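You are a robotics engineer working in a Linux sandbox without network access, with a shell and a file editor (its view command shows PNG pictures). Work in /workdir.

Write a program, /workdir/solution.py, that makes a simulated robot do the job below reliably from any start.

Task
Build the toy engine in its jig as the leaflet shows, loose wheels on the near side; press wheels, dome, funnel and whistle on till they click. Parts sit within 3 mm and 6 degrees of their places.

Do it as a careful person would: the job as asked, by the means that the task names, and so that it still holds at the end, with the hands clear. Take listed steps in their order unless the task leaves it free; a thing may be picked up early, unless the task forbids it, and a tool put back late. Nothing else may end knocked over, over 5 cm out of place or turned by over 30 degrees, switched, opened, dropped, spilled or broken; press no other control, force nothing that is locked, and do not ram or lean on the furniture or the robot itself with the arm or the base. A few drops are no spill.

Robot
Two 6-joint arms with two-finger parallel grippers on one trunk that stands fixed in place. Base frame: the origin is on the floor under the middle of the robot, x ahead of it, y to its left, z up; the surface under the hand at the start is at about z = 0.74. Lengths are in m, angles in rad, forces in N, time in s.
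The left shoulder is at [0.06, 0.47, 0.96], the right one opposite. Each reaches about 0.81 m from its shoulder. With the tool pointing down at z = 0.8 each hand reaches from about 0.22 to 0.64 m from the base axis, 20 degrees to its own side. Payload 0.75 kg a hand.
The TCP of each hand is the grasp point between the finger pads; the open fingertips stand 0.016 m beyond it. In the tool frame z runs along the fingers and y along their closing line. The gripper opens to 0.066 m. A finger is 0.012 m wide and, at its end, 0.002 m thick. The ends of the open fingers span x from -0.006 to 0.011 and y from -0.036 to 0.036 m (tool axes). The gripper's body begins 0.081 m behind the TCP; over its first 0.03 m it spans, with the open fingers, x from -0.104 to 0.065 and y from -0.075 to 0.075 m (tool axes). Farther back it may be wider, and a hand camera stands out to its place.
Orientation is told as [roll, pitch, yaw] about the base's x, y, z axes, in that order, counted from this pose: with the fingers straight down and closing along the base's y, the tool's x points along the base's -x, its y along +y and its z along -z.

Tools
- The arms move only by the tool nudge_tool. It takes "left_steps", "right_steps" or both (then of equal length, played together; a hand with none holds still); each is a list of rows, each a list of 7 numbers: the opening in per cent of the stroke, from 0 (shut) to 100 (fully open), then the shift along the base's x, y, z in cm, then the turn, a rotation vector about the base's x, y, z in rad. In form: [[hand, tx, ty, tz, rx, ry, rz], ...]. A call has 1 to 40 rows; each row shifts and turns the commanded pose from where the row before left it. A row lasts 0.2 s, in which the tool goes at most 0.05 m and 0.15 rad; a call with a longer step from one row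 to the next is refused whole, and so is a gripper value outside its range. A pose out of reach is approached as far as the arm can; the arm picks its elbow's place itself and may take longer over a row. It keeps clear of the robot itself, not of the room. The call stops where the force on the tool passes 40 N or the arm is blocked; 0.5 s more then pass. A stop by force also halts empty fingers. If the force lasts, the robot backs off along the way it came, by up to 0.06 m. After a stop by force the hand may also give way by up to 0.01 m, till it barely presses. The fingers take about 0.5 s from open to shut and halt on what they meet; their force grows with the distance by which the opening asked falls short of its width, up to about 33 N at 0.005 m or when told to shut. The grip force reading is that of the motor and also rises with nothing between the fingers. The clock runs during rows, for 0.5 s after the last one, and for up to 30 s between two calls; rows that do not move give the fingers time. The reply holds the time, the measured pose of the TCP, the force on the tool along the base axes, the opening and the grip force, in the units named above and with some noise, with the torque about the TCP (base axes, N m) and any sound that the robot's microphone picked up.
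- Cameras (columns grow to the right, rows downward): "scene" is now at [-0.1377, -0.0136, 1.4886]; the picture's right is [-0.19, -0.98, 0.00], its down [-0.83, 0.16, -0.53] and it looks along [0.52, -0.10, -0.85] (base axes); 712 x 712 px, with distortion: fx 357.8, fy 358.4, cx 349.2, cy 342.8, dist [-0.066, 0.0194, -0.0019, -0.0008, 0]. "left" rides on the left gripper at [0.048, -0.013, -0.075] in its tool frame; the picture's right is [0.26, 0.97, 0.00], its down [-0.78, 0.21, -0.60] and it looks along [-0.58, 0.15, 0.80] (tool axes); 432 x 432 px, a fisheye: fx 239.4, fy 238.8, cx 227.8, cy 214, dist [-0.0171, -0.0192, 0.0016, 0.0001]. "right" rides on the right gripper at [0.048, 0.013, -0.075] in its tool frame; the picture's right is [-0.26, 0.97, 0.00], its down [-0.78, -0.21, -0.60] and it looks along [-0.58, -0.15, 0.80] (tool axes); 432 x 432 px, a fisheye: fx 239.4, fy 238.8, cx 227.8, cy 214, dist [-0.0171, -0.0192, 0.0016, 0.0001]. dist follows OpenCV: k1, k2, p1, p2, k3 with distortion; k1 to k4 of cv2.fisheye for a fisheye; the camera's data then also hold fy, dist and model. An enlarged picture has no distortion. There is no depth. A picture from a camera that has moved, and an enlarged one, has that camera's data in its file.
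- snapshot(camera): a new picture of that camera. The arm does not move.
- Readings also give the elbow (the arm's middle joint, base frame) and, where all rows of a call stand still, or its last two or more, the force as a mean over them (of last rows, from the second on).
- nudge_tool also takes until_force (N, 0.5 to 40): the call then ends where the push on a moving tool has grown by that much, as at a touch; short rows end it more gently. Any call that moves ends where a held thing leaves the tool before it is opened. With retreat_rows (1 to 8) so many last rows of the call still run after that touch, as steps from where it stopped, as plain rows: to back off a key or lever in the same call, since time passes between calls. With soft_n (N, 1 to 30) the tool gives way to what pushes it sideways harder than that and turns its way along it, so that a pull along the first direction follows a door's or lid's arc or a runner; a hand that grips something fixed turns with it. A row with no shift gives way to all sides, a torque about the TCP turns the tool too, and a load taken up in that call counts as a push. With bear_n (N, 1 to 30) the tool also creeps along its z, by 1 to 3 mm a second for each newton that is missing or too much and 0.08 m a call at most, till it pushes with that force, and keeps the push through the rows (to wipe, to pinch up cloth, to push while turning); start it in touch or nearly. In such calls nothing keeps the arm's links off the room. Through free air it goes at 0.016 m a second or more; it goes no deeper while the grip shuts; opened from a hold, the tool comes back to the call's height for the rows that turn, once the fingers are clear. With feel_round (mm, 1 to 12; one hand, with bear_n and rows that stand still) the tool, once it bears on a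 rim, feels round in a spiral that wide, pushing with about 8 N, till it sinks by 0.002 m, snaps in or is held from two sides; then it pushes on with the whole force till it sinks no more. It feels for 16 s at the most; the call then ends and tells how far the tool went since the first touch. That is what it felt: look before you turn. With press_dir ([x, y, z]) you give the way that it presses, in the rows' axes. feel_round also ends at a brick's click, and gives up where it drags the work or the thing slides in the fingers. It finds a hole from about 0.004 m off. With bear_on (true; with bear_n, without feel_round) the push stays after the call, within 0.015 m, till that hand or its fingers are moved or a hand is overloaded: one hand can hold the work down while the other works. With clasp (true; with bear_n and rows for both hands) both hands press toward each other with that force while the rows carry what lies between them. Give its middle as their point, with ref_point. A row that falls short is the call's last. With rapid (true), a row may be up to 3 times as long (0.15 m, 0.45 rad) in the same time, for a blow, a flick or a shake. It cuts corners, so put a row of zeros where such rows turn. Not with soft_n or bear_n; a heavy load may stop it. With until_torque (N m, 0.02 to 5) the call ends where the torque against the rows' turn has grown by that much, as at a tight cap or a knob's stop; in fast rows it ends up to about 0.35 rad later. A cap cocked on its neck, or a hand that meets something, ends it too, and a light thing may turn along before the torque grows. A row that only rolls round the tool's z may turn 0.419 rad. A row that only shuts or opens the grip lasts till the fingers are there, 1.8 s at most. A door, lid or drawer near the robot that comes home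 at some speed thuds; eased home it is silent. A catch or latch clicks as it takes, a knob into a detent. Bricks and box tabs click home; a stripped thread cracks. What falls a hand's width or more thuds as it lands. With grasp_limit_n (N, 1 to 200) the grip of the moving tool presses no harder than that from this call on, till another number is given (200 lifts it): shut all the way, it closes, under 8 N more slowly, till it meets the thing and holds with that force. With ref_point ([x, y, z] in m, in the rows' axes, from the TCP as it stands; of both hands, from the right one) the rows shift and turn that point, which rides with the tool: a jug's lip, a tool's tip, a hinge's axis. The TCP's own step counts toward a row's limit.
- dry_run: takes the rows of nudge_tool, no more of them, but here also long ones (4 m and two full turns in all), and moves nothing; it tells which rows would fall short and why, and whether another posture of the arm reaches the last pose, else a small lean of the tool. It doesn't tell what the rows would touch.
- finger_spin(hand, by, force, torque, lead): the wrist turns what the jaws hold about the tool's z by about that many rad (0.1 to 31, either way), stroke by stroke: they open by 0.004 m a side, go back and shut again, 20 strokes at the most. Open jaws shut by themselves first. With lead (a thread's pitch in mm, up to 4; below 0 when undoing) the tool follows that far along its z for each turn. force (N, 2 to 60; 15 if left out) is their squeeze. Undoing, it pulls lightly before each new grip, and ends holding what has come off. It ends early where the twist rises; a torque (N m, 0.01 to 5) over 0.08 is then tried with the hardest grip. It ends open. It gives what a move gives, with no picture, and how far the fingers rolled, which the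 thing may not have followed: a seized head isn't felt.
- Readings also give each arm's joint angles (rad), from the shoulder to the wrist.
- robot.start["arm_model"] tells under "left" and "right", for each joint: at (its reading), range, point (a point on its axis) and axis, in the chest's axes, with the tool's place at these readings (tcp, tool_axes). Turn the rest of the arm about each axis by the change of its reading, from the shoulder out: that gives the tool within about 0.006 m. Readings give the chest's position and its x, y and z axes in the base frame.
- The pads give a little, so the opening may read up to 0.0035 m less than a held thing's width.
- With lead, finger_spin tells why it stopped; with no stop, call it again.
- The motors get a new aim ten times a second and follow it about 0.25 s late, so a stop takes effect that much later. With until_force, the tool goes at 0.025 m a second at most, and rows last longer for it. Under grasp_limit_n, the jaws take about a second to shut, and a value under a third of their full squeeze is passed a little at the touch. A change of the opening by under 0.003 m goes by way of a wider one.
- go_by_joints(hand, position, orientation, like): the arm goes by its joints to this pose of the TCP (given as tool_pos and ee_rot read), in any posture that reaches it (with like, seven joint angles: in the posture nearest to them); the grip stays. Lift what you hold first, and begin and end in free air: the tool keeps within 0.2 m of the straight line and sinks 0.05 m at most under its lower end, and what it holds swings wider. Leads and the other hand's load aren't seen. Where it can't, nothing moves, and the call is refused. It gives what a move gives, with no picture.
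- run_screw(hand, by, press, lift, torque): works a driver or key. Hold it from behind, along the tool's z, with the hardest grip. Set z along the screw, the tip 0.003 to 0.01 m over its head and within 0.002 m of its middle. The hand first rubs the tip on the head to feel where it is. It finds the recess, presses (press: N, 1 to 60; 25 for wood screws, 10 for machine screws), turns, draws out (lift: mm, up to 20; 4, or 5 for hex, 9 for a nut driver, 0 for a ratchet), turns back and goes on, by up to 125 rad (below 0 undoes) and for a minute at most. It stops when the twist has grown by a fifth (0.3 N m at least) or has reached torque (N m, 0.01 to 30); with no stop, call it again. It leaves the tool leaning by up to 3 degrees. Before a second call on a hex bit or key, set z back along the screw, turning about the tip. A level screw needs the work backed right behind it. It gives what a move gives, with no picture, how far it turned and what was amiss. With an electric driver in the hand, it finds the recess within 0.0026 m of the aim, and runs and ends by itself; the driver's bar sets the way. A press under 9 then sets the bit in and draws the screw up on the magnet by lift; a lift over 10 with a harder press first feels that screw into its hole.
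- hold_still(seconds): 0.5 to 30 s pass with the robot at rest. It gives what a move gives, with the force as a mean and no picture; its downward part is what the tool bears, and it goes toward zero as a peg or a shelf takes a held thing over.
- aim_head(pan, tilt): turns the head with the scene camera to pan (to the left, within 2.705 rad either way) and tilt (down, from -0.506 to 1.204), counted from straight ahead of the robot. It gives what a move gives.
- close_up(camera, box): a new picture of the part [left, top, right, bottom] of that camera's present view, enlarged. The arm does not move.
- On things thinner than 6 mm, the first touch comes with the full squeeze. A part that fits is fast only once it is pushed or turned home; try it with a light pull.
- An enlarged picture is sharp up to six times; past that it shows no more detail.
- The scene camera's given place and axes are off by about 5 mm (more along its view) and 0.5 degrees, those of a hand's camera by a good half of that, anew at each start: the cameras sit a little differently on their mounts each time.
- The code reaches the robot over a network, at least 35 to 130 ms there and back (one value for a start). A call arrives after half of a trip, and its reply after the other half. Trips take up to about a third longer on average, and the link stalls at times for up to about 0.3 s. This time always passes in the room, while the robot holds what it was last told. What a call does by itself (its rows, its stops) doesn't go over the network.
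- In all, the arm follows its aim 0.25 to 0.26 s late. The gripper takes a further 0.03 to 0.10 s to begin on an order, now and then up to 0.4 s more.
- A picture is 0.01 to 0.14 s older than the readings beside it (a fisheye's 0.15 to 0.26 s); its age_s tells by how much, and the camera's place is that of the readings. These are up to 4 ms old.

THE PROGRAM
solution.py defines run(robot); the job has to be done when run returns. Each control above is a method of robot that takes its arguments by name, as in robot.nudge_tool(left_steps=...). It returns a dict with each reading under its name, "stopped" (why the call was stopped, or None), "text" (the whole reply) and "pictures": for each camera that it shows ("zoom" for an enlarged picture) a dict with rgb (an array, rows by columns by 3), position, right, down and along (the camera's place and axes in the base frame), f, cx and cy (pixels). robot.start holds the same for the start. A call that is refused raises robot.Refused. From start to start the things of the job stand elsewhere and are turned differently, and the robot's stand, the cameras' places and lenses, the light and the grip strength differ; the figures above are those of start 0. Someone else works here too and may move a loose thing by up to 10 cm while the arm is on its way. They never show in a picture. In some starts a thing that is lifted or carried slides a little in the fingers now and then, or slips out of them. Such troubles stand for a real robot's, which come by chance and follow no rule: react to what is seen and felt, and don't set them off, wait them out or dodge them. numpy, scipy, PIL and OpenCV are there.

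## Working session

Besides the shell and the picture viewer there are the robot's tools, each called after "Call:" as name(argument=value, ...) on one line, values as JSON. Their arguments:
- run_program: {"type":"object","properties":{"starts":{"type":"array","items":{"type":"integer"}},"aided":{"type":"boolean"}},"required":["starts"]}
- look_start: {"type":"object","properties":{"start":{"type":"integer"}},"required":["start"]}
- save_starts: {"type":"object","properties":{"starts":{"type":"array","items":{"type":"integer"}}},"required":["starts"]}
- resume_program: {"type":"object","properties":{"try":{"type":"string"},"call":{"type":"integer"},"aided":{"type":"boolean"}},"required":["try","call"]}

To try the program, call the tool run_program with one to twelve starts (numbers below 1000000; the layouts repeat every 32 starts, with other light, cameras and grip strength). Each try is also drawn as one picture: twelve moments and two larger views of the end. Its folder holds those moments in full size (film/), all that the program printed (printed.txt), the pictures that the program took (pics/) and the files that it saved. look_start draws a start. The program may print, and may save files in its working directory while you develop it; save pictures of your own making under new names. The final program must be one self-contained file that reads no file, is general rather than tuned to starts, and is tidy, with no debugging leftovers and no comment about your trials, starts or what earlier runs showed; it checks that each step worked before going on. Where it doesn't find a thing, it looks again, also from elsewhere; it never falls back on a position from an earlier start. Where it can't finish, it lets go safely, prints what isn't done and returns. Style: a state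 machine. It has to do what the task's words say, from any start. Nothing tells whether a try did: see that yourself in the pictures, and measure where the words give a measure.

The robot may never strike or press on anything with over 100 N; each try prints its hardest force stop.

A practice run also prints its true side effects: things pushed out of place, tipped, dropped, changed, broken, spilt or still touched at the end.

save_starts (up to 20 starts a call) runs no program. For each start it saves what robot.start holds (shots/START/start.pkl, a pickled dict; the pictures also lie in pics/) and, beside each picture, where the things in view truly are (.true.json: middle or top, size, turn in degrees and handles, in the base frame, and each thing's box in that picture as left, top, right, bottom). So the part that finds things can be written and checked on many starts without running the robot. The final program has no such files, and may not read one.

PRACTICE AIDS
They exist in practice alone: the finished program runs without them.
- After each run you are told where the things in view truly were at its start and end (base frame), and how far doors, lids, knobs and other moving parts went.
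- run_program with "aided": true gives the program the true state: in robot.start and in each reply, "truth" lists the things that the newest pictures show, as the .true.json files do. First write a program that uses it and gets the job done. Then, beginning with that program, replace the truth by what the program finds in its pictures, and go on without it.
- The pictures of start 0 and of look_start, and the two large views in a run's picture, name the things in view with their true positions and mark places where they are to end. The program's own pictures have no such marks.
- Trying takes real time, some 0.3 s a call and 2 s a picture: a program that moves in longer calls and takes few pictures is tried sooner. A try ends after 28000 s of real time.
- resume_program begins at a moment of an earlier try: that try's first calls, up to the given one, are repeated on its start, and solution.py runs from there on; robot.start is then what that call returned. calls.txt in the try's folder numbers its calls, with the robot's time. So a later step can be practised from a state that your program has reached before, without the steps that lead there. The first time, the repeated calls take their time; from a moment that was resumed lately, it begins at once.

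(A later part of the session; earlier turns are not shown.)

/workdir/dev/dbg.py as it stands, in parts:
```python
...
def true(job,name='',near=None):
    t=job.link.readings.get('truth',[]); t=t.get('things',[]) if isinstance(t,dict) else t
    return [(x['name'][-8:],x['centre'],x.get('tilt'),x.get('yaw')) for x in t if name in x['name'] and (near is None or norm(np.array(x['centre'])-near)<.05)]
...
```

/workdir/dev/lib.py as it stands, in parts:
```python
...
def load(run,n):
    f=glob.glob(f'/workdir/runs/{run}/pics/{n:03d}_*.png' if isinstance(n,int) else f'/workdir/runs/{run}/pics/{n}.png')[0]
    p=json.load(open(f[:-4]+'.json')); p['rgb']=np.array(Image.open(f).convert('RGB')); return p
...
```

```bash
cd /workdir && cat src/i_hands.py
```

```text
# ----------------------------------------------------------------------------- handling

RETRY_OFFSETS = np.array([(0, 0, 0), (0, 0, 0), (0, 1.3, 0.012), (0, -1.3, -0.012), (1.3, 0, -0.012), (-1.3, 0, 0.012)]) * (MM, MM, 1)


class Load:
    """A part in the fingers. hold is where the hand is seen to be in the part's frame, and taken is where it closed."""

    def __init__(self, arm, thing, grasp, hold):
        self.arm, self.thing, self.grasp, self.hold, self.taken = arm, thing, grasp, hold, hold

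    @property
    def place(self):
        return self.arm.tool @ inv(self.hold)

    @property
    def firm(self):
        return -5 * MM < self.arm.gap - self.grasp.width < 3 * MM


class Hands:
    """What the arms can do with the parts. One arm works at a time, while the other is parked."""

    def __init__(self, link, eyes, arms, world):
        self.link, self.eyes, self.arms, self.world = link, eyes, arms, world
        self.calibrated, self.out, self.load, self.way_out = set(), None, None, None

    def along(self, vector):
        """A vector of the jig's frame in the world."""
        return self.world.jig[:3, :3] @ vector

    def park(self):
        if self.out:
            self.travel(self.out, PARKING[self.out.hand], self.out.opening)
            self.out = None

    def travel(self, arm, tool, opening=0.0):
        """Takes the hand to a pose by a way that clears everything, once the other arm is out of the way."""
        if self.out is not arm:
            self.park()
            self.out = arm
        goal = arm.calibration.joints(arm.hand, tool)
        if not np.isfinite(goal).all():
            raise Trouble(f"a pose is out of the {arm.hand} arm's reach")
        load = self.load.thing.kind.bodies(inv(self.load.hold)) if self.load else []
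        cluster = Cluster(hand_bodies(np.eye(4), arm.gap) + (load or finger_bodies(np.eye(4), opening)))
        planner = Planner(self.world, self.arms, self.world.bodies(self.load and self.load.thing))
        self.way_out = None
        for posture in planner.route(arm, cluster, goal, 0.02 if arm in self.calibrated else 0.045):
            if norm(posture - arm.goal) > 0.005:
                arm.swing(posture)
            arm.opening = opening

    def outlooks(self, arm, point, count):
        """Postures, well above everything, in which the hand's camera looks at a point."""
        random, planner, postures = np.random.default_rng(0), Planner(self.world, self.arms, self.world.bodies()), []
        toward = unit((SHOULDERS[arm.hand] - point) * (1, 1, 0))
        for _ in range(20 * count):
            place = point + toward * random.uniform(0, 0.3) + random.uniform((-0.1, -0.1, 0.12), (0.1, 0.1, 0.26))
            tool = pose(place, rot(np.r_[random.normal(0, 0.45, 2), 0]) @ rot(Z * random.uniform(-np.pi, np.pi)) @ DOWN)
            camera, q = tool @ CAMERA_MOUNTS[arm.hand], arm.reach(tool)
            if strain(q) < 2 and camera[:3, 2] @ unit(point + Z * 0.04 - camera[:3, 3]) > 0.88 and len(postures) < count:
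                room, height = planner.clearance(arm, hand_cluster(66), q, 0.05)
                postures += [(q, tool, point - camera[:3, 3])] if room >= 0.05 and height > 0.11 else []
        return postures

    def calibrate(self, arm):
        """Looks at the jig from the postures that tell the most about the arm, and at the fingers."""
        def worth(k):
            distance = norm(postures[k][2])
            noise = np.repeat([distance ** 2 * 0.01, distance * 0.008], 3) ** 2
            return np.linalg.slogdet(arm.calibration.camera_doubt(arm.hand, postures[k][0]) / noise + np.eye(6))[1]

        postures, seen = self.outlooks(arm, self.world.jig[:3, 3], 150), 0
        for gap in [FULL_GAP, 0.02, 0.04] * 4:
            if seen < 7 and postures:
                self.travel(arm, postures.pop(max(range(len(postures)), key=worth))[1], opening=gap)
                view = self.eyes.hand_view(arm)
                seen += self.eyes.sight_engine(arm, view) is not None
                self.eyes.sight_fingers(arm, view)
        if seen < 4:
            raise Trouble(f"the {arm.hand} hand's camera does not find the jig")
        self.calibrated.add(arm)

    def sweep(self, fallen):
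        """Looks over the table with the hands' cameras till all parts are found, first where the head cannot see."""
        jig = self.world.jig[:3, 3]
        for places in ([(-0.2, 0.12), (-0.2, 0.38)], [(0.1, 0.08), (0.12, 0.38), (-0.05, 0.3)]):
            for (arm, side), (x, y) in itertools.product(zip(self.arms, (1, -1)), places):
                point = jig + (x, side * y, 0)
                if self.world.missing() and (postures := self.outlooks(arm, point, 60)):
                    self.travel(arm, min(postures, key=lambda posture: unit(posture[2])[2])[1], opening=FULL_GAP)
                    self.world.things += self.eyes.search(self.eyes.hand_view(arm), point, 0.2, self.world.missing(), fallen)

    def grasp(self, thing, choice):
        """Closes the fingers on a part. Tells whether it still lay where the choice was made for."""
        arm, grasp, turn = choice.arm, choice.grasp, inv(thing.pose) @ choice.place
        self.travel(arm, shifted(choice.tool @ BACK, Z * 0.025), opening=grasp.opening)
        for doubt, back in ((3 * MM, 0.022), (1 * MM, 0.004)):
            view = self.eyes.hand_view(arm)
            if not self.eyes.locate_loose(arm, view, thing, doubt, 12 * doubt):
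                found = self.eyes.search(view, thing.middle, 0.14, [thing.kind], True, without=thing)
                if not found:
                    self.world.things.remove(thing)
                    raise Trouble(f"the {thing.kind.name} is not where it was")
                thing.pose = found[0].pose
                self.withdraw()
                return False
            target = thing.pose @ turn @ grasp.tool
            self.way_out = target @ BACK
            arm.glide(target @ pose(-Z * back))
        arm.settle(target @ pose(-Z * back), tolerance(1.5, 1.5, 1.5, 0.03), PADS)
        arm.settle(target, tolerance(1, 1, 0.8, 0.03), PADS)
        arm.set_gap(0)
        off, closing = difference(inv(thing.pose @ turn) @ arm.tool, grasp.tool), grasp.tool[:3, 1]
        hold = stepped(grasp.tool, np.r_[off[:3] - closing * (off[:3] @ closing), closing * (off[3:] @ closing)])
        load = Load(arm, thing, grasp, hold)
        if not load.firm:
            arm.set_gap(grasp.opening)
            grasp.cost += 1
            raise Trouble(f"the fingers did not close squarely on the {thing.kind.name}")
        self.load, self.way_out = load, shifted(arm.tool, Z * LIFT)
        return True

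    def withdraw(self):
        """Takes the hand out of the narrow place where it is, if it is in one."""
        if self.way_out is not None:
            target, self.way_out = self.way_out, None
            self.out.glide(target)

    def let_go(self, relaxed=True):
        """Opens the fingers so far that they keep as clear of the part as of its neighbours."""
        load, arm = self.load, self.load.arm
        planner = Planner(self.world, self.arms, self.world.bodies(load.thing))

        def room(gap):
            cluster = hand_cluster(round(gap / MM))
            return min([(gap - load.grasp.width) / 2] + [planner.obstacles.clearance(cluster, arm.tool @ back, 0.01) + 1 * MM
                                                         for back in (np.eye(4), BACK)])

        if relaxed:
            arm.relax()
        load.thing.pose = load.place
        self.load, self.way_out = None, arm.tool @ BACK
        arm.set_gap(max(np.linspace(load.grasp.release, min(load.grasp.width + 0.022, FULL_GAP), 8), key=room))
        self.withdraw()

    def look(self, seat=np.eye(4)):
        """Sees how the part is held. Gives its seat on the engine, as the same picture shows it."""
        load, view = self.load, self.eyes.hand_view(self.load.arm)
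        load.thing.pose = load.place
        fix = self.eyes.sight_engine(load.arm, view)
        close = self.eyes.enlarged(load.arm.hand, view, load.thing.middle, 0.035) if load.thing.kind is AXLE else view
        if not (load.firm and self.eyes.sight_held(close, load)):
            raise Trouble(f"the {load.thing.kind.name} is not in the fingers as it was")
        return view, seat if fix is None else fix @ seat

    def set_down(self, choice):
        """Lowers the part till the table bears it; from higher up if it does not show how it is held."""
        load, arm = self.load, self.load.arm
        self.travel(arm, pose(Z * 0.035) @ choice.place @ load.hold)
        doubt = 1.5 * MM if self.eyes.sight_held(self.eyes.hand_view(arm), load) else 0.012
        target = choice.place @ load.hold
        self.way_out = shifted(target, Z * LIFT)
        arm.glide(shifted(target, Z * (4 * MM + 2 * doubt)))
        arm.advance(target, PADS, -Z, -doubt, 2.5 * MM, 2.5 * MM)
        self.let_go()
        load.thing.pose, load.thing.relays = choice.place, load.thing.relays + 1
        if not self.eyes.locate_loose(arm, self.eyes.hand_view(arm), load.thing, 3 * MM, 0.2):
            raise Trouble(f"the {load.thing.kind.name} does not lie as it was set down")

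    def unload(self):
        """Backs the hand out and sets down what it holds; a part that has left the fingers counts as missing."""
        self.withdraw()
        load = self.load
        if load and not load.firm:
            self.load = None
            self.world.things.remove(load.thing)
        elif load:
            load.thing.pose = load.place
            plan = plan_unloading(self.world, self.arms, load.thing, Choice(0, load.arm, load.grasp.slid(load.hold), load.place))
            if not plan:
                raise Trouble(f"there is no place to put the {load.thing.kind.name} down")
            self.set_down(plan.put)

    def rake(self, plan):
        """Slides the footplate out against a part and back."""
        arm = self.load.arm
        start = self.way_out = shifted(arm.tool, Z * 3 * MM)
        plan.raked.relays += 1
        arm.glide(start)
        arm.glide(shifted(start, plan.put.tool[:3, 3] - plan.pick.tool[:3, 3]), 0.007)
        arm.glide(start, 0.012)
        arm.advance(start, PADS, -Z, -4 * MM, 2 * MM, 1.5 * MM)
        self.let_go()

    def hover(self, step, choice, offset):
        """Brings the part to an offset from its place. Gives that place, in a turn that suits how it is now held."""
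        load = self.load
        for _ in range(3):
            place = pose(-Z * step.short) @ choice.place
            self.travel(load.arm, pose(self.along(offset)) @ place @ load.hold)
            view, _ = self.look()
            if (np.abs(difference(load.hold, choice.grasp.tool)) < tolerance(2, 2, 2, 0.04)).all():
                break
            planner = Planner(self.world, [load.arm], self.world.bodies(load.thing))
            choices = planner.fits(step, [(load.arm, load.grasp.slid(load.hold))]).ranked(1)
            if not choices:
                raise Trouble(f"the {step.kind.name} has slid too far in the fingers")
            choice = choices[0]
            if norm(difference(pose(-Z * step.short) @ choice.place, place)) < 0.01:
                break
        return view, place

    def fit(self, step, choice):
        """Lowers the part onto the engine, searching a little if it lands on a rim. A cap is then pressed home."""
        load, arm = self.load, self.load.arm
        _, place = self.hover(step, choice, step.aside + Z * (step.catches[0] + 0.012))
        self.way_out, middle = arm.tool, apply(self.world.jig, (0, step.y, step.place[2, 3]))
        self.link.clicked()
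        for x, y, turn in RETRY_OFFSETS:
            arm.glide(pose(self.along(step.aside) + Z * (step.catches[0] + 0.005)) @ place @ load.hold)
            seated = self.look(place)[1] @ load.hold
            if self.lower(step, motion(np.r_[self.along(step.aside) + (x, y, 0), 0, 0, turn], middle) @ seated, apply(inv(seated), middle)):
                break
            arm.relax()
        else:
            raise Trouble(f"{step} does not go in")
        if step.kind in CAPS:
            load.thing.home = self.press(arm, apply(inv(load.hold), load.thing.kind.middle))
        if step.kind is AXLE:
            self.rest_axle(seated)
        self.let_go(relaxed=step.kind is not AXLE)
        load.thing.pose, load.thing.step = place, step

    def lower(self, step, target, point):
        """Goes down past each catch in short strides. Tells whether the part got to its place."""
        arm = self.load.arm
        for catch in step.catches:
            if not arm.advance(target, point, -Z, catch + 2.5 * MM, 8 * MM, 8 * MM):
                return False
            arm.settle(shifted(target, Z * (catch + 2 * MM)), tolerance(0.5, 0.5, 2, 0.008), point, tries=3)
            past = functools.partial(arm.advance, target, point, -Z, max(catch - 5 * MM, step.short), 2 * MM, 4 * MM)
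            if not (past() or step.kind is KEEPER and arm.rub(point, self.along(Y * 1 * MM)) and past(gain=0)):
                return False
        if not arm.advance(target, point, -Z, max(3 * MM, step.short), 8 * MM, 8 * MM, gain=0.3):
            return step.kind in CAPS
        if step.kind is not AXLE:
            arm.advance(target, point, -Z, step.short or -1.5 * MM, 1.5 * MM, 2.5 * MM, gain=0)
        return True

    def rest_axle(self, level):
        """An axle only just balances in its slot: its wheel end is laid down first, and drawn lightly against the chassis."""
        arm, across = self.load.arm, self.along(Y)
        dipped = motion(np.r_[Z * 1 * MM - across * (arm.miss(level, PADS)[:3] @ across), across * 3 * DEG], apply(level, PADS)) @ level
        arm.glide(shifted(dipped, self.along(np.array([2.5, 0, 1]) * MM)))
        if arm.advance(dipped, PADS, self.along(-X), 0.4 * MM, 1.5 * MM, 4 * MM, gain=0.5):
            arm.advance(dipped, PADS, self.along(-X), -2.5 * MM, 1.2 * MM, 1.8 * MM, gain=0.5)

    def press(self, arm, point):
        """Bears down harder and harder. Tells whether something has clicked."""
        for force in (5, 9, 14, 20):
            arm.bear(-Z * force, point)
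            if self.link.clicked():
                return True
        return False

    def thread(self, step, choice):
        """Slides the wheel onto its axle, which is watched through the wheel's hole."""
        load, arm, axle = self.load, self.load.arm, self.world.in_line(AXLE, step)
        view, place = self.hover(step, choice, np.array([-0.025, 0, 0.042]))
        seen = self.eyes.sight_axle(self.eyes.enlarged(arm.hand, view, apply(axle.pose, Z * 0.06), 0.016), axle, 0.4)

        def before_end(distance):
            turn = rot(turn_between(place[:3, 2], axle.pose[:3, 2]))
            return pose(apply(axle.pose, Z * (AXLE.height + distance)), turn @ place[:3, :3]) @ load.hold

        self.way_out, fine = before_end(0.018), tolerance(0.6, 0.2, 0.2, 0.005)
        arm.glide(before_end(0.014))
        arm.settle(before_end(0.009), tolerance(2, 1, 1, 0.015), inv(load.hold)[:3, 3], tries=4)
        for allowed in np.linspace(0.45, 1.4, 10) * MM:
            seen, point = self.eyes.sight_through_wheel(load, axle) or seen, inv(load.hold)[:3, 3]
            miss, way = arm.miss(before_end(0), point)[:3], -axle.pose[:3, 2]
            left = miss @ way
            if left < 3.5 * MM and not seen:
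                raise Trouble(f"{axle.step} does not show through the wheel")
            if left < 3.5 * MM and norm(miss - way * left) < allowed:
                break
            arm.steer(arm.miss(before_end(max(left - 4 * MM, 2.3 * MM)), point), point, fine)
        else:
            raise Trouble(f"{step} does not line up with its axle")
        arm.steer(0.5 * np.r_[miss - way * left, 0, 0, 0], point, fine, way * (left + 3.5 * MM))
        start, end = arm.tool, pose(self.along(np.array([-2.3, 0, 0.5]) * MM)) @ place @ load.hold
        for share in (0.3, 0.65, 1):
            arm.steer(arm.miss(stepped(start, difference(end, start) * share), point), point, fine)
        self.let_go()
        load.thing.pose, load.thing.step, axle.pose = place, step, self.world.jig @ axle.step.place

    def poke(self, thing, hub, radius, stroke):
        """Pushes a part toward its place with the shut fingers, and stays there. Tells how far short they came to rest."""
        thing.pose = self.world.jig @ thing.step.place
        choice = Planner(self.world, self.arms, self.world.bodies(thing)).pokes(thing, apply(thing.pose, hub), radius, stroke)
        if not choice:
            return None
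        arm, start = choice.arm, shifted(choice.tool, -stroke)
        self.travel(arm, shifted(start, Z * 0.025))
        self.way_out = arm.tool
        self.eyes.sight_engine(arm, self.eyes.hand_view(arm), without=thing)
        arm.glide(shifted(start, Z * 5 * MM))
        arm.settle(start, tolerance(1.5, 1.5, 1, 0.03), PADS, tries=3)
        arm.advance(choice.tool, PADS, unit(stroke), -4 * MM, 3 * MM, 4.5 * MM)
        return arm.miss(choice.tool, PADS)[:3] @ unit(stroke)

    def push_flush(self, axle):
        """Pushes an axle in till its fixed wheel lies against the chassis."""
        if self.poke(axle, np.zeros(3), 0.015, self.along(-X * 0.011)) is not None:
            self.out.relax()
            self.out.shift(self.along(X * 4 * MM))
            self.withdraw()

    def push_down(self, thing):
        """Pushes a part down from above, beside the peg if that stands out of it."""
        top = Z * thing.kind.height + X * 0.013 * (thing.kind in (SMOKEBOX, CAB, ROOF))
        high = max(0, thing.middle[2] - apply(self.world.jig @ thing.step.place, thing.kind.middle)[2])
        self.link.clicked()
        if (short := self.poke(thing, top, 0, -Z * (high + 8 * MM))) is None:
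            raise Trouble(f"no hand can get at {thing.step} to press it")
        thing.home = self.press(self.out, PADS) if thing.kind in CAPS else short < 2 * MM
        self.out.relax()
        self.withdraw()

    def pinch(self, wheel, bearing, grip):
        """Presses a wheel onto its axle: one fingertip bears on the far wheel's tread while the other closes on the hub."""
        world, axle = self.world, self.world.in_line(AXLE, wheel.step)
        others = [body for thing in world.things if thing not in (wheel, axle) for body in thing.bodies]
        choice = Planner(world, self.arms, world.fixtures() + [Body(JIG, world.jig)] + others).pinches(wheel.step)
        if not choice:
            raise Trouble(f"no hand can get at {wheel.step} to press it")
        arm, outward, tip = choice.arm, choice.place[:3, 2], inv(choice.grasp.tool)[:3, 3]
        astride = shifted(choice.tool, self.along(-X * 4 * MM))
        self.travel(arm, shifted(astride, outward * 0.028), opening=FULL_GAP)
        self.way_out = arm.tool
        arm.settle(shifted(astride, outward * 0.028), tolerance(1, 2, 2, 0.02), tip, tries=2)
        arm.advance(astride, tip, -outward, 7 * MM, 5 * MM, 5 * MM)
        view = self.eyes.hand_view(arm)
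        self.eyes.sight_engine(arm, view)
        wheel.pose = world.jig @ shifted(wheel.step.place, -X * 2 * MM)
        if not self.eyes.locate(view, wheel, spread_of((2 * MM, 0.4 * MM, 0.4 * MM), 0), 0.5):
            raise Trouble(f"{wheel.step} does not show")
        hub = apply(inv(world.jig) @ wheel.pose, Z * WHEEL.height)[0]
        target = shifted(choice.tool, self.along(X * (hub + 0.0357)))
        arm.settle(shifted(target, outward * 3 * MM), tolerance(0.5, 1, 1, 0.01), tip)
        arm.settle(shifted(target, outward * 0.5 * MM), tolerance(0.4, 0.8, 0.5, 0.01), tip)
        self.link.clicked()
        for force, drag in ((2.5, 2), (5, 4), (8, 5), (bearing, 5.5)):
            arm.bear(-outward * force - self.along(X) * drag, tip)
        arm.set_gap(arm.gap - 6.5 * MM, grip)
        arm.relax()
        arm.set_gap(FULL_GAP)
        self.withdraw()
        wheel.home = axle.home = self.link.clicked()
        if wheel.home:
            wheel.pose = world.jig @ wheel.step.place

    def inspect(self, thing):
        """Checks, with the hand that has just let go, that a part is on the engine, and whether it is right down."""
        view, level = self.eyes.hand_view(self.out), thing.middle[2]
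        self.eyes.sight_engine(self.out, view, without=thing)
        if not (thing.home or self.eyes.sight_seated(view, thing)):
            raise Trouble(f"{thing.step} does not show in its place")
        if thing.kind not in (AXLE, WHEEL, *CAPS):
            thing.home = thing.middle[2] < level + 2.5 * MM
```

```bash
cd /workdir && cat src/j_job.py; cat dev/mk.py dev/dbg.py
```

```text
# ----------------------------------------------------------------------------- the job

SETBACKS_A_STEP = 8
PINCH_FORCES = ((12, 9), (18, 14), (22, 16))


class Job:
    """The state machine: each state does one thing, checks it, and returns the next state."""

    def __init__(self, robot):
        self.link, self.world = Link(robot), World()
        calibration = Calibration(np.array([0.48, 0, TABLE + 0.04]))
        self.arms = [Arm(self.link, hand, calibration) for hand in HANDS]
        self.eyes = Eyes(self.link, self.world)
        self.hands = Hands(self.link, self.eyes, self.arms, self.world)
        self.plan, self.unsure, self.setbacks = None, False, Counter()

    def run(self, state):
        while state:
            try:
                state = state()
            except Trouble as trouble:
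                print(f"Setback: {trouble}.")
                self.setbacks[self.world.next_step] += 1
                state = self.recover if self.setbacks[self.world.next_step] <= SETBACKS_A_STEP else self.give_up

    def start(self):
        """Clears the view and finds the jig, turning the head if need be, and then the parts."""
        for arm in self.arms:
            arm.swing(arm.reach(PARKING[arm.hand]))
        for pan in (None, 0.0, 0.3, -0.3):
            if pan is not None:
                self.link.call("aim_head", pan=pan, tilt=1.0)
            if self.eyes.find_jig():
                self.eyes.survey(fallen=False)
                return self.calibrate
        self.world.jig = None
        raise Trouble("the jig is not to be seen")

    def calibrate(self):
        for arm in self.arms[::-1]:
            if arm not in self.hands.calibrated:
                self.hands.calibrate(arm)
        self.hands.sweep(fallen=False)
        return self.choose

    def choose(self):
        world, step = self.world, self.world.next_step
        if len(self.hands.calibrated) < len(self.arms):
            return self.calibrate
        if self.unsure:
            return self.survey
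        if world.unsecured() and not any(map(world.lacks, STEPS[:6])):
            return self.press
        if step is None:
            return self.finish
        self.plan = (step is STEPS[0] or step.kind is PLATE) and plan_ahead(world, self.arms, step) or plan_step(world, self.arms, step)
        if not self.plan:
            raise Trouble(f"there is no way to fit {step}")
        return self.pick

    def pick(self):
        if not self.hands.grasp(self.plan.thing, self.plan.pick):
            return self.choose
        if self.plan.raked:
            return self.rake
        self.hands.withdraw()
        return self.fit if self.plan.step else self.set_down

    def set_down(self):
        self.hands.set_down(self.plan.put)
        return self.choose

    def rake(self):
        self.hands.rake(self.plan)
        return self.survey

    def fit(self):
        (self.hands.thread if self.plan.step.kind is WHEEL else self.hands.fit)(self.plan.step, self.plan.put)
        return self.inspect

    def inspect(self):
        self.hands.inspect(self.plan.thing)
        return self.choose

    def press(self):
        """Presses home a part that has not clicked or is not right down, harder at each try."""
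        thing = self.world.unsecured()[0]
        thing.presses += 1
        if thing.kind is WHEEL:
            self.hands.push_flush(self.world.in_line(AXLE, thing.step))
            self.hands.pinch(thing, *PINCH_FORCES[min(thing.presses, len(PINCH_FORCES)) - 1])
        else:
            self.hands.push_down(thing)
        if not thing.home and thing.presses > 1:
            raise Trouble(f"{thing.step} does not go home")
        return self.choose

    def survey(self):
        self.hands.park()
        self.eyes.survey(fallen=True)
        self.hands.sweep(fallen=True)
        self.unsure = False
        return self.choose

    def recover(self):
        """Backs the hand out, and puts down what it still holds."""
        if self.world.jig is None:
            return self.start
        self.unsure = True
        self.hands.unload()
        return self.choose

    def finish(self):
        self.hands.park()
        view = self.eyes.engine_view(self.eyes.head_view())
        unseen = [str(thing.step) for thing in self.world.things if thing.kind in (WHEEL, *CAPS) and not self.eyes.sight_seated(view, thing)]
        print("The engine is built." if not unseen else f"All is fitted, but the last picture does not confirm {', '.join(unseen)}.")

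    def give_up(self):
        """Lets go safely and tells what is not done."""
        for action in (self.hands.unload, self.hands.unload, self.hands.park) if self.world.jig is not None else ():
            with contextlib.suppress(Trouble):
                action()
        print("Not done:", ", ".join(str(step) for step in STEPS if self.world.lacks(step) or not self.world.part_of(step).home))


def run(robot):
    job = Job(robot)
    job.run(job.start)
"""mk.py [halt] [keep] [stop=N] [resume=run/call] [x=file]"""
import sys,glob
a=dict((x.split('=',1)+[''])[:2] for x in sys.argv[1:])
s=''.join(open(f).read() for f in sorted(glob.glob('/workdir/src/*.py')))
if 'clean' not in a:
    s+='\nKEEP=%r\n'%('keep' in a)+open('/workdir/dev/dbg.py').read()
    if 'halt' in a: s+='HALT[0]=%s\n'%(a['halt'] or 1)
    if 'trace' in a: s+='TRACE[0]=True\n'
    if 'stop' in a: s+=f'STOP[0]=lambda job,name: name=="choose" and job.world.next_step is not None and STEPS.index(job.world.next_step)>={a["stop"]} and ({a["stop"]}<6 or not job.world.unsecured())\n'
    if 'resume' in a: r,c=a['resume'].split('/'); s+=f'RESUME[0]="/workdir/runs/{r}/s{int(c):04d}.pkl"\n'
    for x in a.get('x','').split(',') if 'x' in a else (): s+=open('/workdir/dev/'+x).read()
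open('/workdir/solution.py','w').write(s.rstrip('\n')+'\n'); compile(s,'solution.py','exec'); print(len(s.splitlines()),'lines')

import pickle,time,sys,traceback,os,io
from PIL import Image
np.set_printoptions(precision=2,suppress=True,linewidth=200)
_out=open('o.txt','w'); _n=[0]; _J=[None]; _calls=[0]; _t0=time.time()
def P(*a): print('%4.0f'%(_J[0].link.readings.get('clock',0) if _J[0] else 0),*a,file=_out,flush=True)
def mm(v): return np.round(np.asarray(v)*1e3,1)
_vi=View.__init__
def _view(self,p): _vi(self,p); self.rgb=np.asarray(p['rgb']); self.picture=p; _n[0]+=1; self.number=_n[0]
View.__init__=_view
_mi=Match.__init__; _last=[None]; _all=[]
def _match(self,views,bodies,hiders,pivot,spread,plain=False):
    _mi(self,views,bodies,hiders,pivot,spread,plain); v=views[0]; _last[0]=self; _all.append(self.score)
    if v.fingers or bodies[0].colour!='white' and len(views)==1 and spread.shape[1] in (3,5) and abs(spread[2]).max()>0:
        o=Outline(v,bodies,hiders,self.motion); v.drawn=getattr(v,'drawn',[])+[(v.project(apply(self.motion,o.points)),o.rim,self.score)]
        s=648/v.rgb.shape[1]; im=cv2.resize(v.rgb,None,fx=s,fy=s,interpolation=cv2.INTER_CUBIC)
        for k,(uv,rim,sc) in enumerate(v.drawn[-4:]):
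            col=[(0,255,0),(255,0,255),(0,255,255),(255,255,0)][k%4]
            for u,w in uv: cv2.circle(im,(int(((u+.5)*s-.5)*16),int(((w+.5)*s-.5)*16)),11,col,-1,cv2.LINE_AA,4)
            cv2.putText(im,'%.2f'%sc,(5,60+20*k),0,.6,col,2)
        Image.fromarray(im).save('v%03d.jpg'%v.number,quality=85)
Match.__init__=_match
def wrapm(cls,name,after):
    f=getattr(cls,name)
    def g(self,*a,**k):
        pre=after.__defaults__[0](self,*a,**k) if after.__defaults__ else None
        r=f(self,*a,**k); after(self,r,a,k,*([pre] if after.__defaults__ else [])); return r
    setattr(cls,name,g)
def sc(): m=_last[0]; return 'v%d %.2f/%d'%(m.views[0].number,m.score,m.count)
wrapm(Eyes,'sight_engine',lambda s,r,a,k: P('  engine',sc(),'none' if r is None else mm(apply(r,s.world.jig[:3,3]+Z*.07)-s.world.jig[:3,3]-Z*.07)))
wrapm(Eyes,'locate',lambda s,r,a,k,pre=lambda s,v,t,*a,**k:t.pose: P('  locate',a[1].kind.name,sc(),r,mm(difference(a[1].pose,pre))))
wrapm(Eyes,'sight_held',lambda s,r,a,k,pre=lambda s,v,l:(l.taken,len(_all)): P('  held v%d'%a[0].number,' '.join('%.2f'%m for m in _all[pre[1]:]),'n',_last[0].count,r,'SLID' if a[1].taken is not pre[0] else '',mm(difference(inv(a[1].hold),inv(pre[0]))),'gap',mm(a[1].arm.gap)))
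wrapm(Eyes,'sight_axle',lambda s,r,a,k: P('  axle',sc(),r,'tip',mm(apply(inv(s.world.jig)@a[1].pose,Z*.066)),'tilt %.1f'%np.degrees(np.arcsin(a[1].pose[2,2]))))
wrapm(Eyes,'sight_through_wheel',lambda s,r,a,k: P('  bore',sc(),r,'tip in wheel',mm(apply(inv(a[0].place)@a[1].pose,Z*.066)),'in jig',mm(apply(inv(s.world.jig)@a[1].pose,Z*.066))))
wrapm(Eyes,'search',lambda s,r,a,k: P('  search v%d'%a[0].number,[(t.kind.name,mm(t.middle).round()) for t in r]))
wrapm(Eyes,'survey',lambda s,r,a,k: (P('  survey missing',[x.name for x in s.world.missing()],'fallen',[(t.kind.name,mm(t.middle).round()) for t in s.world.loose_things() if not t.upright]),
   os.path.exists('world.pkl') or pickle.dump((s.world.jig,s.world.leaflet,[(t.kind.name,t.pose) for t in s.world.things]),open('world.pkl','wb'))))
wrapm(Arm,'advance',lambda s,r,a,k,pre=lambda *a,**k:_calls[0]: _calls[0]>pre and P('  adv',r,'n',_calls[0]-pre,'end',mm(a[3]),'miss',mm(s.miss(a[0],a[1])),'lag',mm(s.tool[:3,3]-s.calibration.tool(s.hand,s.goal)[:3,3])))
wrapm(Arm,'settle',lambda s,r,a,k,pre=lambda *a,**k:_calls[0]: P('  settle n',_calls[0]-pre,mm(s.miss(a[0],a[2]))))
wrapm(Arm,'bear',lambda s,r,a,k,pre=lambda s,f,p:apply(s.tool,p): norm(a[0])>0 and P('  bear',a[0],'moved',mm(apply(s.tool,a[1])-pre),'F',s.link.readings[s.hand+'_force']))
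wrapm(Arm,'set_gap',lambda s,r,a,k: P('  gap',mm(a[0]),'->',mm(s.gap)))
_lc=Link.call
def _call(self,control,**a):
    try: r=_lc(self,control,**a)
    finally: _calls[0]+=1
    if KEEP:
        rec=dict(r,pictures={c:dict(p,rgb=cv2.imencode('.png',np.asarray(p['rgb']))[1]) for c,p in (r.get('pictures') or {}).items()}); rec.pop('arm_model',0)
        with open('replies.pkl','ab') as f: pickle.dump((_calls[0],control,rec),f)
    extra=[l for l in r['text'].splitlines() if not l.startswith(('clock','left_','right_','chest','head','left joints allow','right joints allow'))]
    if control not in ('snapshot','close_up') and extra: P('  #%d'%_calls[0],control,' | '.join(extra)[:260])
    return r
Link.call=_call
_shared={}
def _refs():
    d={('kind',k.name):k for k in {s.kind for s in STEPS}}; d.update({('step',i):s for i,s in enumerate(STEPS)}); return d
class _Pk(pickle.Pickler):
    def persistent_id(s,o):
        if o is s.robot: return 'robot'
        if isinstance(o,Kind): return ('kind',o.name)
        if isinstance(o,Step): return ('step',STEPS.index(o))
        if isinstance(o,type) and globals().get(o.__name__) is o and o.__module__==Job.__module__: return ('class',o.__name__)
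def save(job,state):
    keep={k:job.link.readings.pop(k) for k in ('pictures','truth','arm_model') if k in job.link.readings}
    with open('s%04d.pkl'%_calls[0],'wb') as f: p=_Pk(f); p.robot=job.link.robot; p.dump((job,state,_calls[0],_n[0]))
    job.link.readings.update(keep)
def restore(robot,path):
    u=type('U',(pickle.Unpickler,),dict(persistent_load=lambda s,k: robot if k=='robot' else globals()[k[1]] if k[0]=='class' else _refs()[tuple(k)]))(open(path,'rb'))
    job,state,_calls[0],_n[0]=u.load(); job.link.readings.update(robot.start); _J[0]=job; return job,state
def lean(c): return round(np.degrees(np.arccos(-c.tool[2,2])))
def true(job,name='',near=None):
    t=job.link.readings.get('truth',[]); t=t.get('things',[]) if isinstance(t,dict) else t
    return [(x['name'][-8:],x['centre'],x.get('tilt'),x.get('yaw')) for x in t if name in x['name'] and (near is None or norm(np.array(x['centre'])-near)<.05)]
_base=[0]; STOP=[lambda job,name:False]; HALT=[False]
class Halt(Exception): pass
def _state(name):
    f=getattr(Job,name)
    def g(self):
        _J[0]=self
        if name in ('choose','fit','press','recover','pick'): save(self,name)
        if STOP[0](self,name) or HALT[0] and name=='recover' and sum(self.setbacks.values())>=_base[0]+HALT[0]: raise Halt()
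        P(name.upper(),'call',_calls[0],'real %.0f'%(time.time()-_t0)) if name!='choose' else 0
        t=time.time()
        try: r=f(self)
        except Trouble as e: P('TROUBLE',e); raise
        if name=='choose' and r==self.pick:
            p=self.plan; P(f'PLAN s{_calls[0]} [{self.world.next_step}] {p.thing.kind.name} at {mm(p.thing.middle[:2]).round()} {p.pick.arm.hand} lean {lean(p.pick)}>{lean(p.put)} w {mm(p.pick.grasp.width)} cost {p.pick.cost:.1f}+{p.put.cost:.1f}','FIT' if p.step else 'RAKE' if p.raked else f'to {mm(p.put.place[:2,3]).round()}','%.0fs'%(time.time()-t))
        return r
    setattr(Job,name,g)
for _s in [k for k,v in vars(Job).items() if callable(v) and v.__code__.co_argcount==1 and k not in('unpressed','unfinished')]: _state(_s)
RESUME=[None]
def run(robot):
    try:
        if RESUME[0]: job,state=restore(robot,RESUME[0]); state=getattr(job,state); _base[0]=sum(job.setbacks.values())
        else: job=Job(robot); state=job.start
        job.run(state)
    except Halt: P('HALT')
    except Exception: P(traceback.format_exc()); print('CRASH')
    P('END calls',_calls[0],'views',_n[0],'real %.0f'%(time.time()-_t0),'cpu %.0f'%time.process_time())
TRACE=[False]
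def _tr(s,r,a,k):
    if TRACE[0] and k:
        J=inv(_J[0].world.jig); t=s.tool; g=s.calibration.tool(s.hand,s.goal); am=s.calibration.tool(s.hand,s.aim+sag_and_friction(s.hand,s.goal)[0])
        print('      f%d'%_calls[0],'pads',mm(apply(J@t,PADS)),'lag',mm(apply(t,PADS)-apply(g,PADS)),'dq',mm(s.q-s.goal).round(),'sides',s.sides.astype(int),'F',s.link.readings[s.hand+'_force'],'gap',mm(s.gap),file=_out,flush=True)
wrapm(Arm,'follow',_tr)
wrapm(Hands,'poke',lambda s,r,a,k: P('  poke',a[0].step,s.out.hand,round(np.degrees(np.arccos(-s.out.tool[2,2]))),None if r is None else mm(r)))
wrapm(Eyes,'review',lambda s,r,a,k: P('  review: unsecured',[str(t.step) for t in s.world.unsecured()]))
```

```bash
cd /workdir && cat dev/plan_test.py dev/log.sh dev/sum.sh dev/ed.py dev/st.py; ls shots | head -40; ls runs | tail -20; cat dev/x2.py dev/x3.py
```

```text
exec(open('/workdir/dev/lib.py').read())
def layouts():
    S,W=pickle.load(open('/workdir/tmp/col.pkl','rb')); W=dict(W)
    for f in sorted(glob.glob('/workdir/runs/*/world.pkl')): W[int(f.split('/')[-2].split('start')[1])%32]=pickle.load(open(f,'rb'))
    return W
def fake_arms(jig):
    cal=Calibration(jig[:3,3]); arms=[]
    for h in HANDS:
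        a=Arm.__new__(Arm); a.hand=h; a.calibration=cal; a.q=a.goal=a.reach(PARKING[h]); arms.append(a)
    return arms
def world_of(st):
    W=layouts(); w=World(); w.jig=W[st][0]; w.leaflet=W[st][1]; w.things=[Thing(kind_of(n),p) for n,p in W[st][2]]; return w
def lean(c): return round(np.degrees(np.arccos(-c.tool[2,2])))
def why(w,arms,t,step):
    pl=Planner(w,arms,w.bodies(t)); picks,fits=pl.fetches(t),pl.fits(step)
    return f'[at {t.middle[:2]} picks {np.isfinite(picks.bounds).sum()}/{len(picks.ranked(3))} fits {np.isfinite(fits.bounds).sum()}/{len(fits.ranked(3))}]'
def simulate(w,arms):
    out=[]
    for step in STEPS:
        if step.kind is KEEPER and step.y>0:
            for s in STEPS[3:6]:
                c=Planner(w,arms,w.fixtures()+w.loose()+[b for t in w.things if t.step and t.step.y!=s.y for b in t.bodies]+[Body(JIG,w.jig)]).pinches(s)
                out.append('PINCH NOPLAN' if c is None else f'pinch {c.arm.hand[0]}{lean(c)} {c.cost:.1f}')
        for n in range(12):
            c=[t for t in w.things if t.kind is step.kind and not t.step]
            if not c: out.append(step.kind.name+' none'); break
            t0=time.time(); ahead=plan_ahead(w,arms,step) if step in (STEPS[0],STEPS[6],STEPS[11]) else None; p=ahead or plan_step(w,arms,step)
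            if p is None or n==11: t=c[0]; out.append(f'{step} NOPLAN '+why(w,arms,t,step)); t.step=step; t.pose=w.jig@step.place; break
            t=p.thing
            out.append(f'{t.kind.name[:3]} {p.pick.arm.hand[0]}{lean(p.pick)}>{lean(p.put)} {p.pick.cost:.1f}+{p.put.cost:.1f}'+('' if p.step else f' RAKE {p.raked.kind.name} {mm(p.put.place[:2,3]-p.pick.place[:2,3]).round()}' if p.raked else ' AHEAD' if ahead else ' REL' if t.kind is step.kind else ' CLEAR')+(' %.0fs'%(time.time()-t0) if time.time()-t0>4 else ''))
            if p.step: t.step=step; t.pose=w.jig@step.place; break
            if p.raked:
                d=p.put.place[:3,3]-p.pick.place[:3,3]; u=unit(d); front=(p.put.place[:3,3]@u)+.12
                for o in sorted(w.loose_things(),key=lambda o:o.middle@u):
                    r=o.middle-p.pick.place[:3,3]; cs=apply(o.pose,o.kind.corners)@u
                    if o is not t and r@u>0 and abs(np.cross(u,r)[2])<.04 and cs.min()<front: k=front-cs.min(); o.pose=shifted(o.pose,u*k); front=cs.max()+k
                p.raked.relays+=1
            else: t.pose=p.put.place; t.relays+=1
    return out
if __name__=='__main__':
  t0=time.time(); print({k.name:len(grasps_of(k)) for k in KINDS},'%.1fs'%(time.time()-t0))
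  for st in map(int,sys.argv[1:]):
    w=world_of(st); arms=fake_arms(w.jig); t0=time.time(); out=simulate(w,arms)
    print(st,w.jig[:2,3],'%.0fs'%(time.time()-t0),'rel',sum('REL' in o for o in out),'ahead',sum('AHEAD' in o for o in out),'clear',sum('CLEAR' in o for o in out),'; '.join(o for o in out if 'NOPLAN' in o or 'RAKE' in o or 'CLEAR' in o or 'AHEAD' in o or 'none' in o or max(map(float,__import__('re').findall(r'\d+\.\d',o)))>3.5) if os.environ.get('Q') else '; '.join(out),flush=True)
#!/bin/bash
# log.sh run [from-pattern] : compact log
grep -v '^      f' /workdir/runs/$1/o.txt | awk -v pat="${2:-PLAN}" '$0~pat{p=1} p' | sed 's/  */ /g; s/\[ /[/g' | cut -c1-${3:-170}
#!/bin/bash
for d in /workdir/runs/$1_start*; do echo "== $(basename $d): $(grep -c 'INSPECT' $d/o.txt) fits; $(grep 'END' $d/o.txt | sed 's/  */ /g')"; grep -E 'TROUBLE|Traceback|Error|engine is built' $d/o.txt | sed 's/  */ /g' | cut -c1-200 | head -${2:-8}; done
def sub(path,old,new,count=1):
    p='/workdir/src/'+[f for f in __import__('os').listdir('/workdir/src') if f.startswith(path)][0] if '/' not in path else path
    s=open(p).read()
    assert s.count(old)>=1,('missing',path,old[:60])
    assert count!=1 or s.count(old)==1,('ambiguous',path,old[:60])
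    open(p,'w').write(s.replace(old,new))
def method(path,name,new,indent=4):
    """replaces (or with new='' removes) a def"""
    import re,os
    p='/workdir/src/'+[f for f in os.listdir('/workdir/src') if f.startswith(path)][0]
    s=open(p).read(); pad=' '*indent
    m=list(re.finditer(r'^%sdef %s\(.*\n(?:(?:%s .*)?\n)*'%(pad,name,pad),s,flags=re.M)); assert len(m)==1,(name,len(m)); m=m[0]
    tail='\n'*(len(m.group())-len(m.group().rstrip('\n')))
    open(p,'w').write(s[:m.start()]+(new.strip('\n')+tail if new else '')+s[m.end():])
"""loads a saved job state offline: exec this, then job=state('045_start4',391)"""
exec(open('/workdir/dev/lib.py').read())
def mm(v): return np.round(np.asarray(v)*1e3,1)
def state(run,call):
    refs={('kind',k.name):k for k in {s.kind for s in STEPS}}; refs.update({('step',i):s for i,s in enumerate(STEPS)})
    f=min(glob.glob(f'/workdir/runs/{run}/s0*.pkl')+glob.glob(f'/workdir/runs/{run}/s1*.pkl'),key=lambda f:abs(int(f[-8:-4])-call))
    u=type('U',(pickle.Unpickler,),dict(persistent_load=lambda s,k: None if k=='robot' else globals()[k[1]] if k[0]=='class' else refs[tuple(k)]))(open(f,'rb'))
    return u.load()[0]
0
1
10
11
12
13
14
15
2
3
4
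5
6
7
8
9
045_start4
045_start5
045_start7
045_start9
046_start0
046_start11
046_start13
046_start15
046_start2
046_start4
046_start5
046_start9
047_start0
047_start11
047_start13
047_start15
047_start2
047_start4
047_start5
047_start9
W=[None]
def TW():
    j=_J[0]; p=apply(j.world.jig,(0,W[0].step.y,.033)); out=[]
    for name,dx in (('axle',0),('loose',-.028)):
        t=[x for x in j.link.readings['truth'] if name in x['name'] and norm(np.array(x['centre'])-p-(dx,0,0))<.025]
        out+=[(round((x['centre'][0]-p[0])*1e3),round(x['centre'][2]*1e3),x['tilt']) for x in t]
    return out
def tips(a):
    J=inv(_J[0].world.jig)@a.tool; t=[apply(J,(PAD_MIDDLE,s*a.gap/2,FINGERTIP)) for s in (1,-1)]; t.sort(key=lambda v:-v[0]); return mm(np.r_[t[0][::2],t[1][::2]])
_p=Hands.pinch
def pinch(s,w,*a):
    W[0]=w
    try: _p(s,w,*a); P('PINCH',a,w.step,w.home,TW())
    finally: W[0]=None
Hands.pinch=pinch
wrapm(Arm,'bear',lambda s,r,a,k: W[0] and P('T',a[0].round(),tips(s),TW()))
wrapm(Arm,'set_gap',lambda s,r,a,k: W[0] and P('T gap',mm(s.gap),tips(s),TW()))
wrapm(Arm,'settle',lambda s,r,a,k: W[0] and P('T set',tips(s),TW()))
def TT(s,thing):
    t=[x for x in s.link.readings['truth'] if thing.kind.name.split()[-1] in x['name'] and ('loose' in x['name'])==(thing.kind is WHEEL) and ('roof' in x['name'])==(thing.kind is ROOF)]
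    p=apply(s.world.jig@thing.step.place,thing.kind.middle); t.sort(key=lambda x:norm(np.array(x['centre'])-p))
    return [(mm(np.array(x['centre'])-p).round(),x['tilt'],x.get('yaw')) for x in t[:1]]
wrapm(Hands,'inspect',lambda s,r,a,k,pre=lambda s,t: P('TRUE',t.step,TT(s,t)): 0)
_pf=Hands.push_flush
def push_flush(s,a):
    W[0]=a
    try: P('T before flush',TW()); _pf(s,a); P('T after flush',TW())
    finally: W[0]=None
Hands.push_flush=push_flush
def AXS():
    j=_J[0]; out=[]
    for y in SLOTS:
        p=apply(j.world.jig,(0,y*MM,.033)); t=[x for x in j.link.readings['truth'] if 'axle' in x['name'] and norm(np.array(x['centre'])-p)<.028 and x['tilt']>60]
        out+=['%d/%d/%d'%(round(x['centre'][0]*1e3)%100,round(x['centre'][2]*1e3)-773,x['tilt']) for x in t[:1]] or ['-']
    return ' '.join(out)
_ax=['']; _lc2=Link.call
def _call2(self,control,**a):
    r=_lc2(self,control,**a); j=_J[0]
    if j and j.world.jig is not None and j.world.next_step in STEPS[:7] and 'truth' in j.link.readings:
        s=AXS()
        if s!=_ax[0]: _ax[0]=s; P('AX #%d'%_calls[0],s,[f.name for f in traceback.extract_stack() if f.name in vars(Hands) or f.name in('advance','settle','glide','set_gap','bear')][-3:])
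    return r
Link.call=_call2
_ra=Hands.rest_axle
def rest_axle(s,level):
    arm=s.load.arm; c=_calls[0]; _ra(s,level)
    P('RELEASE',arm.hand[0],_calls[0]-c,mm(apply(arm.tool,PADS)-apply(level,PADS)),'lag',mm(apply(arm.calibration.tool(arm.hand,arm.goal),PADS)-apply(arm.tool,PADS)),AXS())
Hands.rest_axle=rest_axle
```

Call:
look_start(start=1)

```text
clock: 0.0
left_tool_pos: [0.3363, 0.1068, 0.986]
left_ee_rot: [0.012, 0.009, -0.003]
left_force: [0.5, -0.4, -0.1]
left_ft_torque: [0.02, 0.04, 0.0]
left_finger_gap: 0.0661
left_gripper_force: 0.0
left_joint angles: [0.92, 0.36, 0.0, 1.326, 0.0, 1.471, 0.916]
left_elbow: [0.1564, 0.3398, 1.2193]
right_tool_pos: [0.307, -0.1752, 1.0683]
right_ee_rot: [-0.009, 0.009, 0.003]
right_force: [1.1, 0.4, 0.2]
right_ft_torque: [0.0, 0.07, -0.02]
right_finger_gap: 0.0658
right_gripper_force: 0.0
right_joint angles: [0.873, 0.094, 0.0, 1.428, 0.002, 1.634, 0.867]
right_elbow: [0.1154, -0.4008, 1.2514]
chest position: [0.0001, 0.0002, 0.96]
chest axes: [[1.0, -0.0002, 0.0], [0.0002, 1.0, 0.0], [0.0, 0.0, 1.0]]
head pan, tilt: [0.028, 1.021]
pictures: runs/048_start1/pics/000_scene.png, runs/048_start1/pics/000_right.png, runs/048_start1/pics/000_left.png
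```

View /workdir/runs/048_start1/pics/000_scene.png

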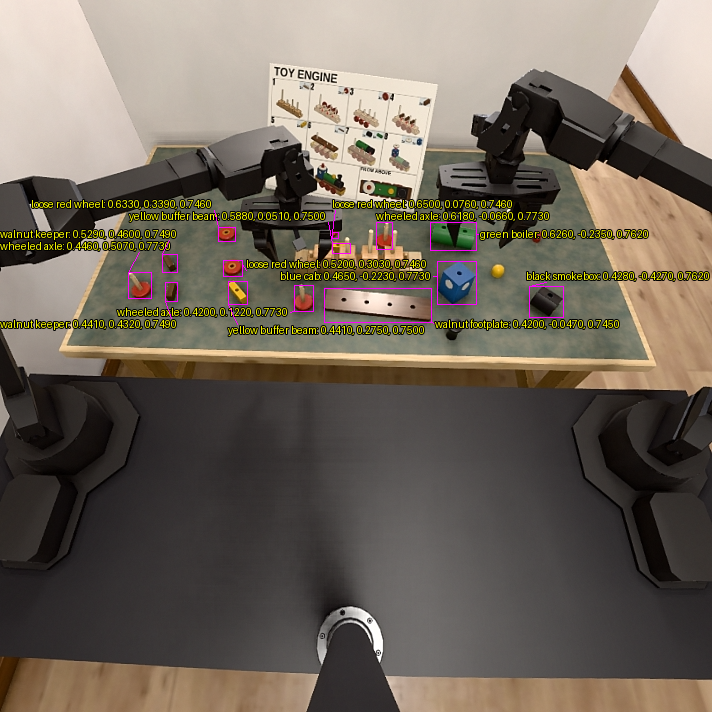

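```bash
cd /workdir && python3 dev/mk.py halt=6 x=x2.py,x3.py && cat dev/lib.py | head -30; ls shots/1 shots/1/pics; python3 -c "
import json;d=json.load(open('shots/1/pics/000_scene.true.json'))
for t in (d['things'] if isinstance(d,dict) else d): print({k:v for k,v in t.items() if k not in ('box',)})" | cut -c1-220
```

```text
2544 lines
import os; os.environ['OMP_NUM_THREADS']='1'; os.environ['OPENBLAS_NUM_THREADS']='1'
import glob,json,pickle,time,sys
from PIL import Image
for _f in sorted(glob.glob('/workdir/src/*.py')): exec(compile(open(_f).read(),_f,'exec'))
np.set_printoptions(precision=2,suppress=True,linewidth=170)
def load(run,n):
    f=glob.glob(f'/workdir/runs/{run}/pics/{n:03d}_*.png' if isinstance(n,int) else f'/workdir/runs/{run}/pics/{n}.png')[0]
    p=json.load(open(f[:-4]+'.json')); p['rgb']=np.array(Image.open(f).convert('RGB')); return p
def names_of(run): return [f.split('/')[-1][:-4] for f in sorted(glob.glob(f'/workdir/runs/{run}/pics/*.png'))]
def tile(ims,cols,out='/workdir/tmp/m.png'):
    while len(ims)%cols: ims=ims+[ims[0]*0]
    Image.fromarray(np.vstack([np.hstack(ims[i:i+cols]) for i in range(0,len(ims),cols)])).save(out)
def dots(im,uv,col,s=1,r=12):
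    for u,w in uv: cv2.circle(im,(int(((u+.5)*s-.5)*16),int(((w+.5)*s-.5)*16)),r,col,-1,cv2.LINE_AA,4)
KINDS=list(dict.fromkeys(s.kind for s in STEPS))
def kind_of(name): return next((k for k in KINDS[::-1] if name.endswith(k.name)),None)
def truth(st):
    d={}
    for f in sorted(glob.glob(f'/workdir/shots/{st}/pics/*.true.json')):
        for t in json.load(open(f))['things']: d[t['name'],tuple(t['centre'])]=t
    return list(d.values())
def overlay(v,rgb,bodies,s=1,hiders=(),im=None,col=(0,255,0)):
    if im is None: im=cv2.resize(rgb,None,fx=s,fy=s,interpolation=cv2.INTER_CUBIC)
    o=Outline(v,bodies,list(hiders),np.eye(4),spacing=4/s); dots(im,v.project(o.points),col,s,11); return im
def hand_views(run,ns):
    out=[]
    for n in ns:
        d=pickle.load(open(f'/workdir/runs/{run}/v{n:03d}.pkl','rb')); v=View(d['picture']); v.pose=d['pose']; v.mat=d['mat']; v.rgb=np.asarray(d['picture']['rgb'])
        w=World(d['jig']); w.leaflet=d['leaflet']
        for nm,p,f in d['things']: t=Thing(kind_of(nm),p); t.fitted=f; w.things.append(t)
shots/1:
pics
start.pkl

shots/1/pics:
000_left.json
000_left.png
000_left.true.json
000_right.json
000_right.png
000_right.true.json
000_scene.json
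000_scene.png
000_scene.true.json
{'name': 'wheeled axle', 'centre': [0.618, -0.066, 0.773], 'size': [0.044, 0.044, 0.066], 'yaw': 66.0, 'tilt': 0, 'foot_top_z': [0.74, 0.806]}
{'name': 'walnut keeper', 'centre': [0.584, 0.23, 0.749], 'size': [0.015, 0.04, 0.019], 'yaw': -10.0, 'tilt': 0, 'foot_top_z': [0.74, 0.759]}
{'name': 'wheeled axle', 'centre': [0.42, 0.122, 0.773], 'size': [0.044, 0.044, 0.066], 'yaw': -171.0, 'tilt': 0, 'foot_top_z': [0.74, 0.806]}
{'name': 'walnut keeper', 'centre': [0.441, 0.432, 0.749], 'size': [0.015, 0.04, 0.019], 'yaw': -87.0, 'tilt': 0, 'foot_top_z': [0.74, 0.759]}
{'name': 'wheeled axle', 'centre': [0.446, 0.507, 0.773], 'size': [0.044, 0.044, 0.066], 'yaw': -6.0, 'tilt': 0, 'foot_top_z': [0.74, 0.806]}
{'name': 'walnut keeper', 'centre': [0.529, 0.46, 0.749], 'size': [0.015, 0.04, 0.019], 'yaw': -53.0, 'tilt': 0, 'foot_top_z': [0.74, 0.759]}
{'name': 'yellow buffer beam', 'centre': [0.588, 0.051, 0.75], 'size': [0.016, 0.058, 0.02], 'yaw': 180.0, 'tilt': 0, 'foot_top_z': [0.74, 0.76]}
{'name': 'yellow buffer beam', 'centre': [0.441, 0.275, 0.75], 'size': [0.016, 0.058, 0.02], 'yaw': -49.0, 'tilt': 0, 'foot_top_z': [0.74, 0.76]}
{'name': 'walnut footplate', 'centre': [0.42, -0.047, 0.745], 'size': [0.24, 0.058, 0.01], 'yaw': -96.0, 'tilt': 0, 'foot_top_z': [0.74, 0.75]}
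{'name': 'green boiler', 'centre': [0.626, -0.235, 0.762], 'size': [0.102, 0.05, 0.044], 'yaw': 77.0, 'tilt': 0, 'foot_top_z': [0.74, 0.784]}
{'name': 'black smokebox', 'centre': [0.428, -0.427, 0.762], 'size': [0.052, 0.05, 0.044], 'yaw': 47.0, 'tilt': 0, 'foot_top_z': [0.74, 0.784]}
{'name': 'blue cab', 'centre': [0.465, -0.223, 0.773], 'size': [0.052, 0.052, 0.066], 'yaw': -142.0, 'tilt': 0, 'foot_top_z': [0.74, 0.806]}
{'name': 'white cab roof', 'centre': [0.732, -0.426, 0.745], 'size': [0.058, 0.055, 0.01], 'yaw': -164.0, 'tilt': 0, 'foot_top_z': [0.74, 0.75]}
{'name': 'loose red wheel', 'centre': [0.65, 0.076, 0.746], 'size': [0.044, 0.042, 0.012], 'yaw': 140.0, 'tilt': 0, 'foot_top_z': [0.74, 0.752]}
{'name': 'loose red wheel', 'centre': [0.633, 0.339, 0.746], 'size': [0.044, 0.042, 0.012], 'yaw': -63.0, 'tilt': 0, 'foot_top_z': [0.74, 0.752]}
{'name': 'loose red wheel', 'centre': [0.52, 0.303, 0.746], 'size': [0.044, 0.042, 0.012], 'yaw': -105.0, 'tilt': 0, 'foot_top_z': [0.74, 0.752]}
```

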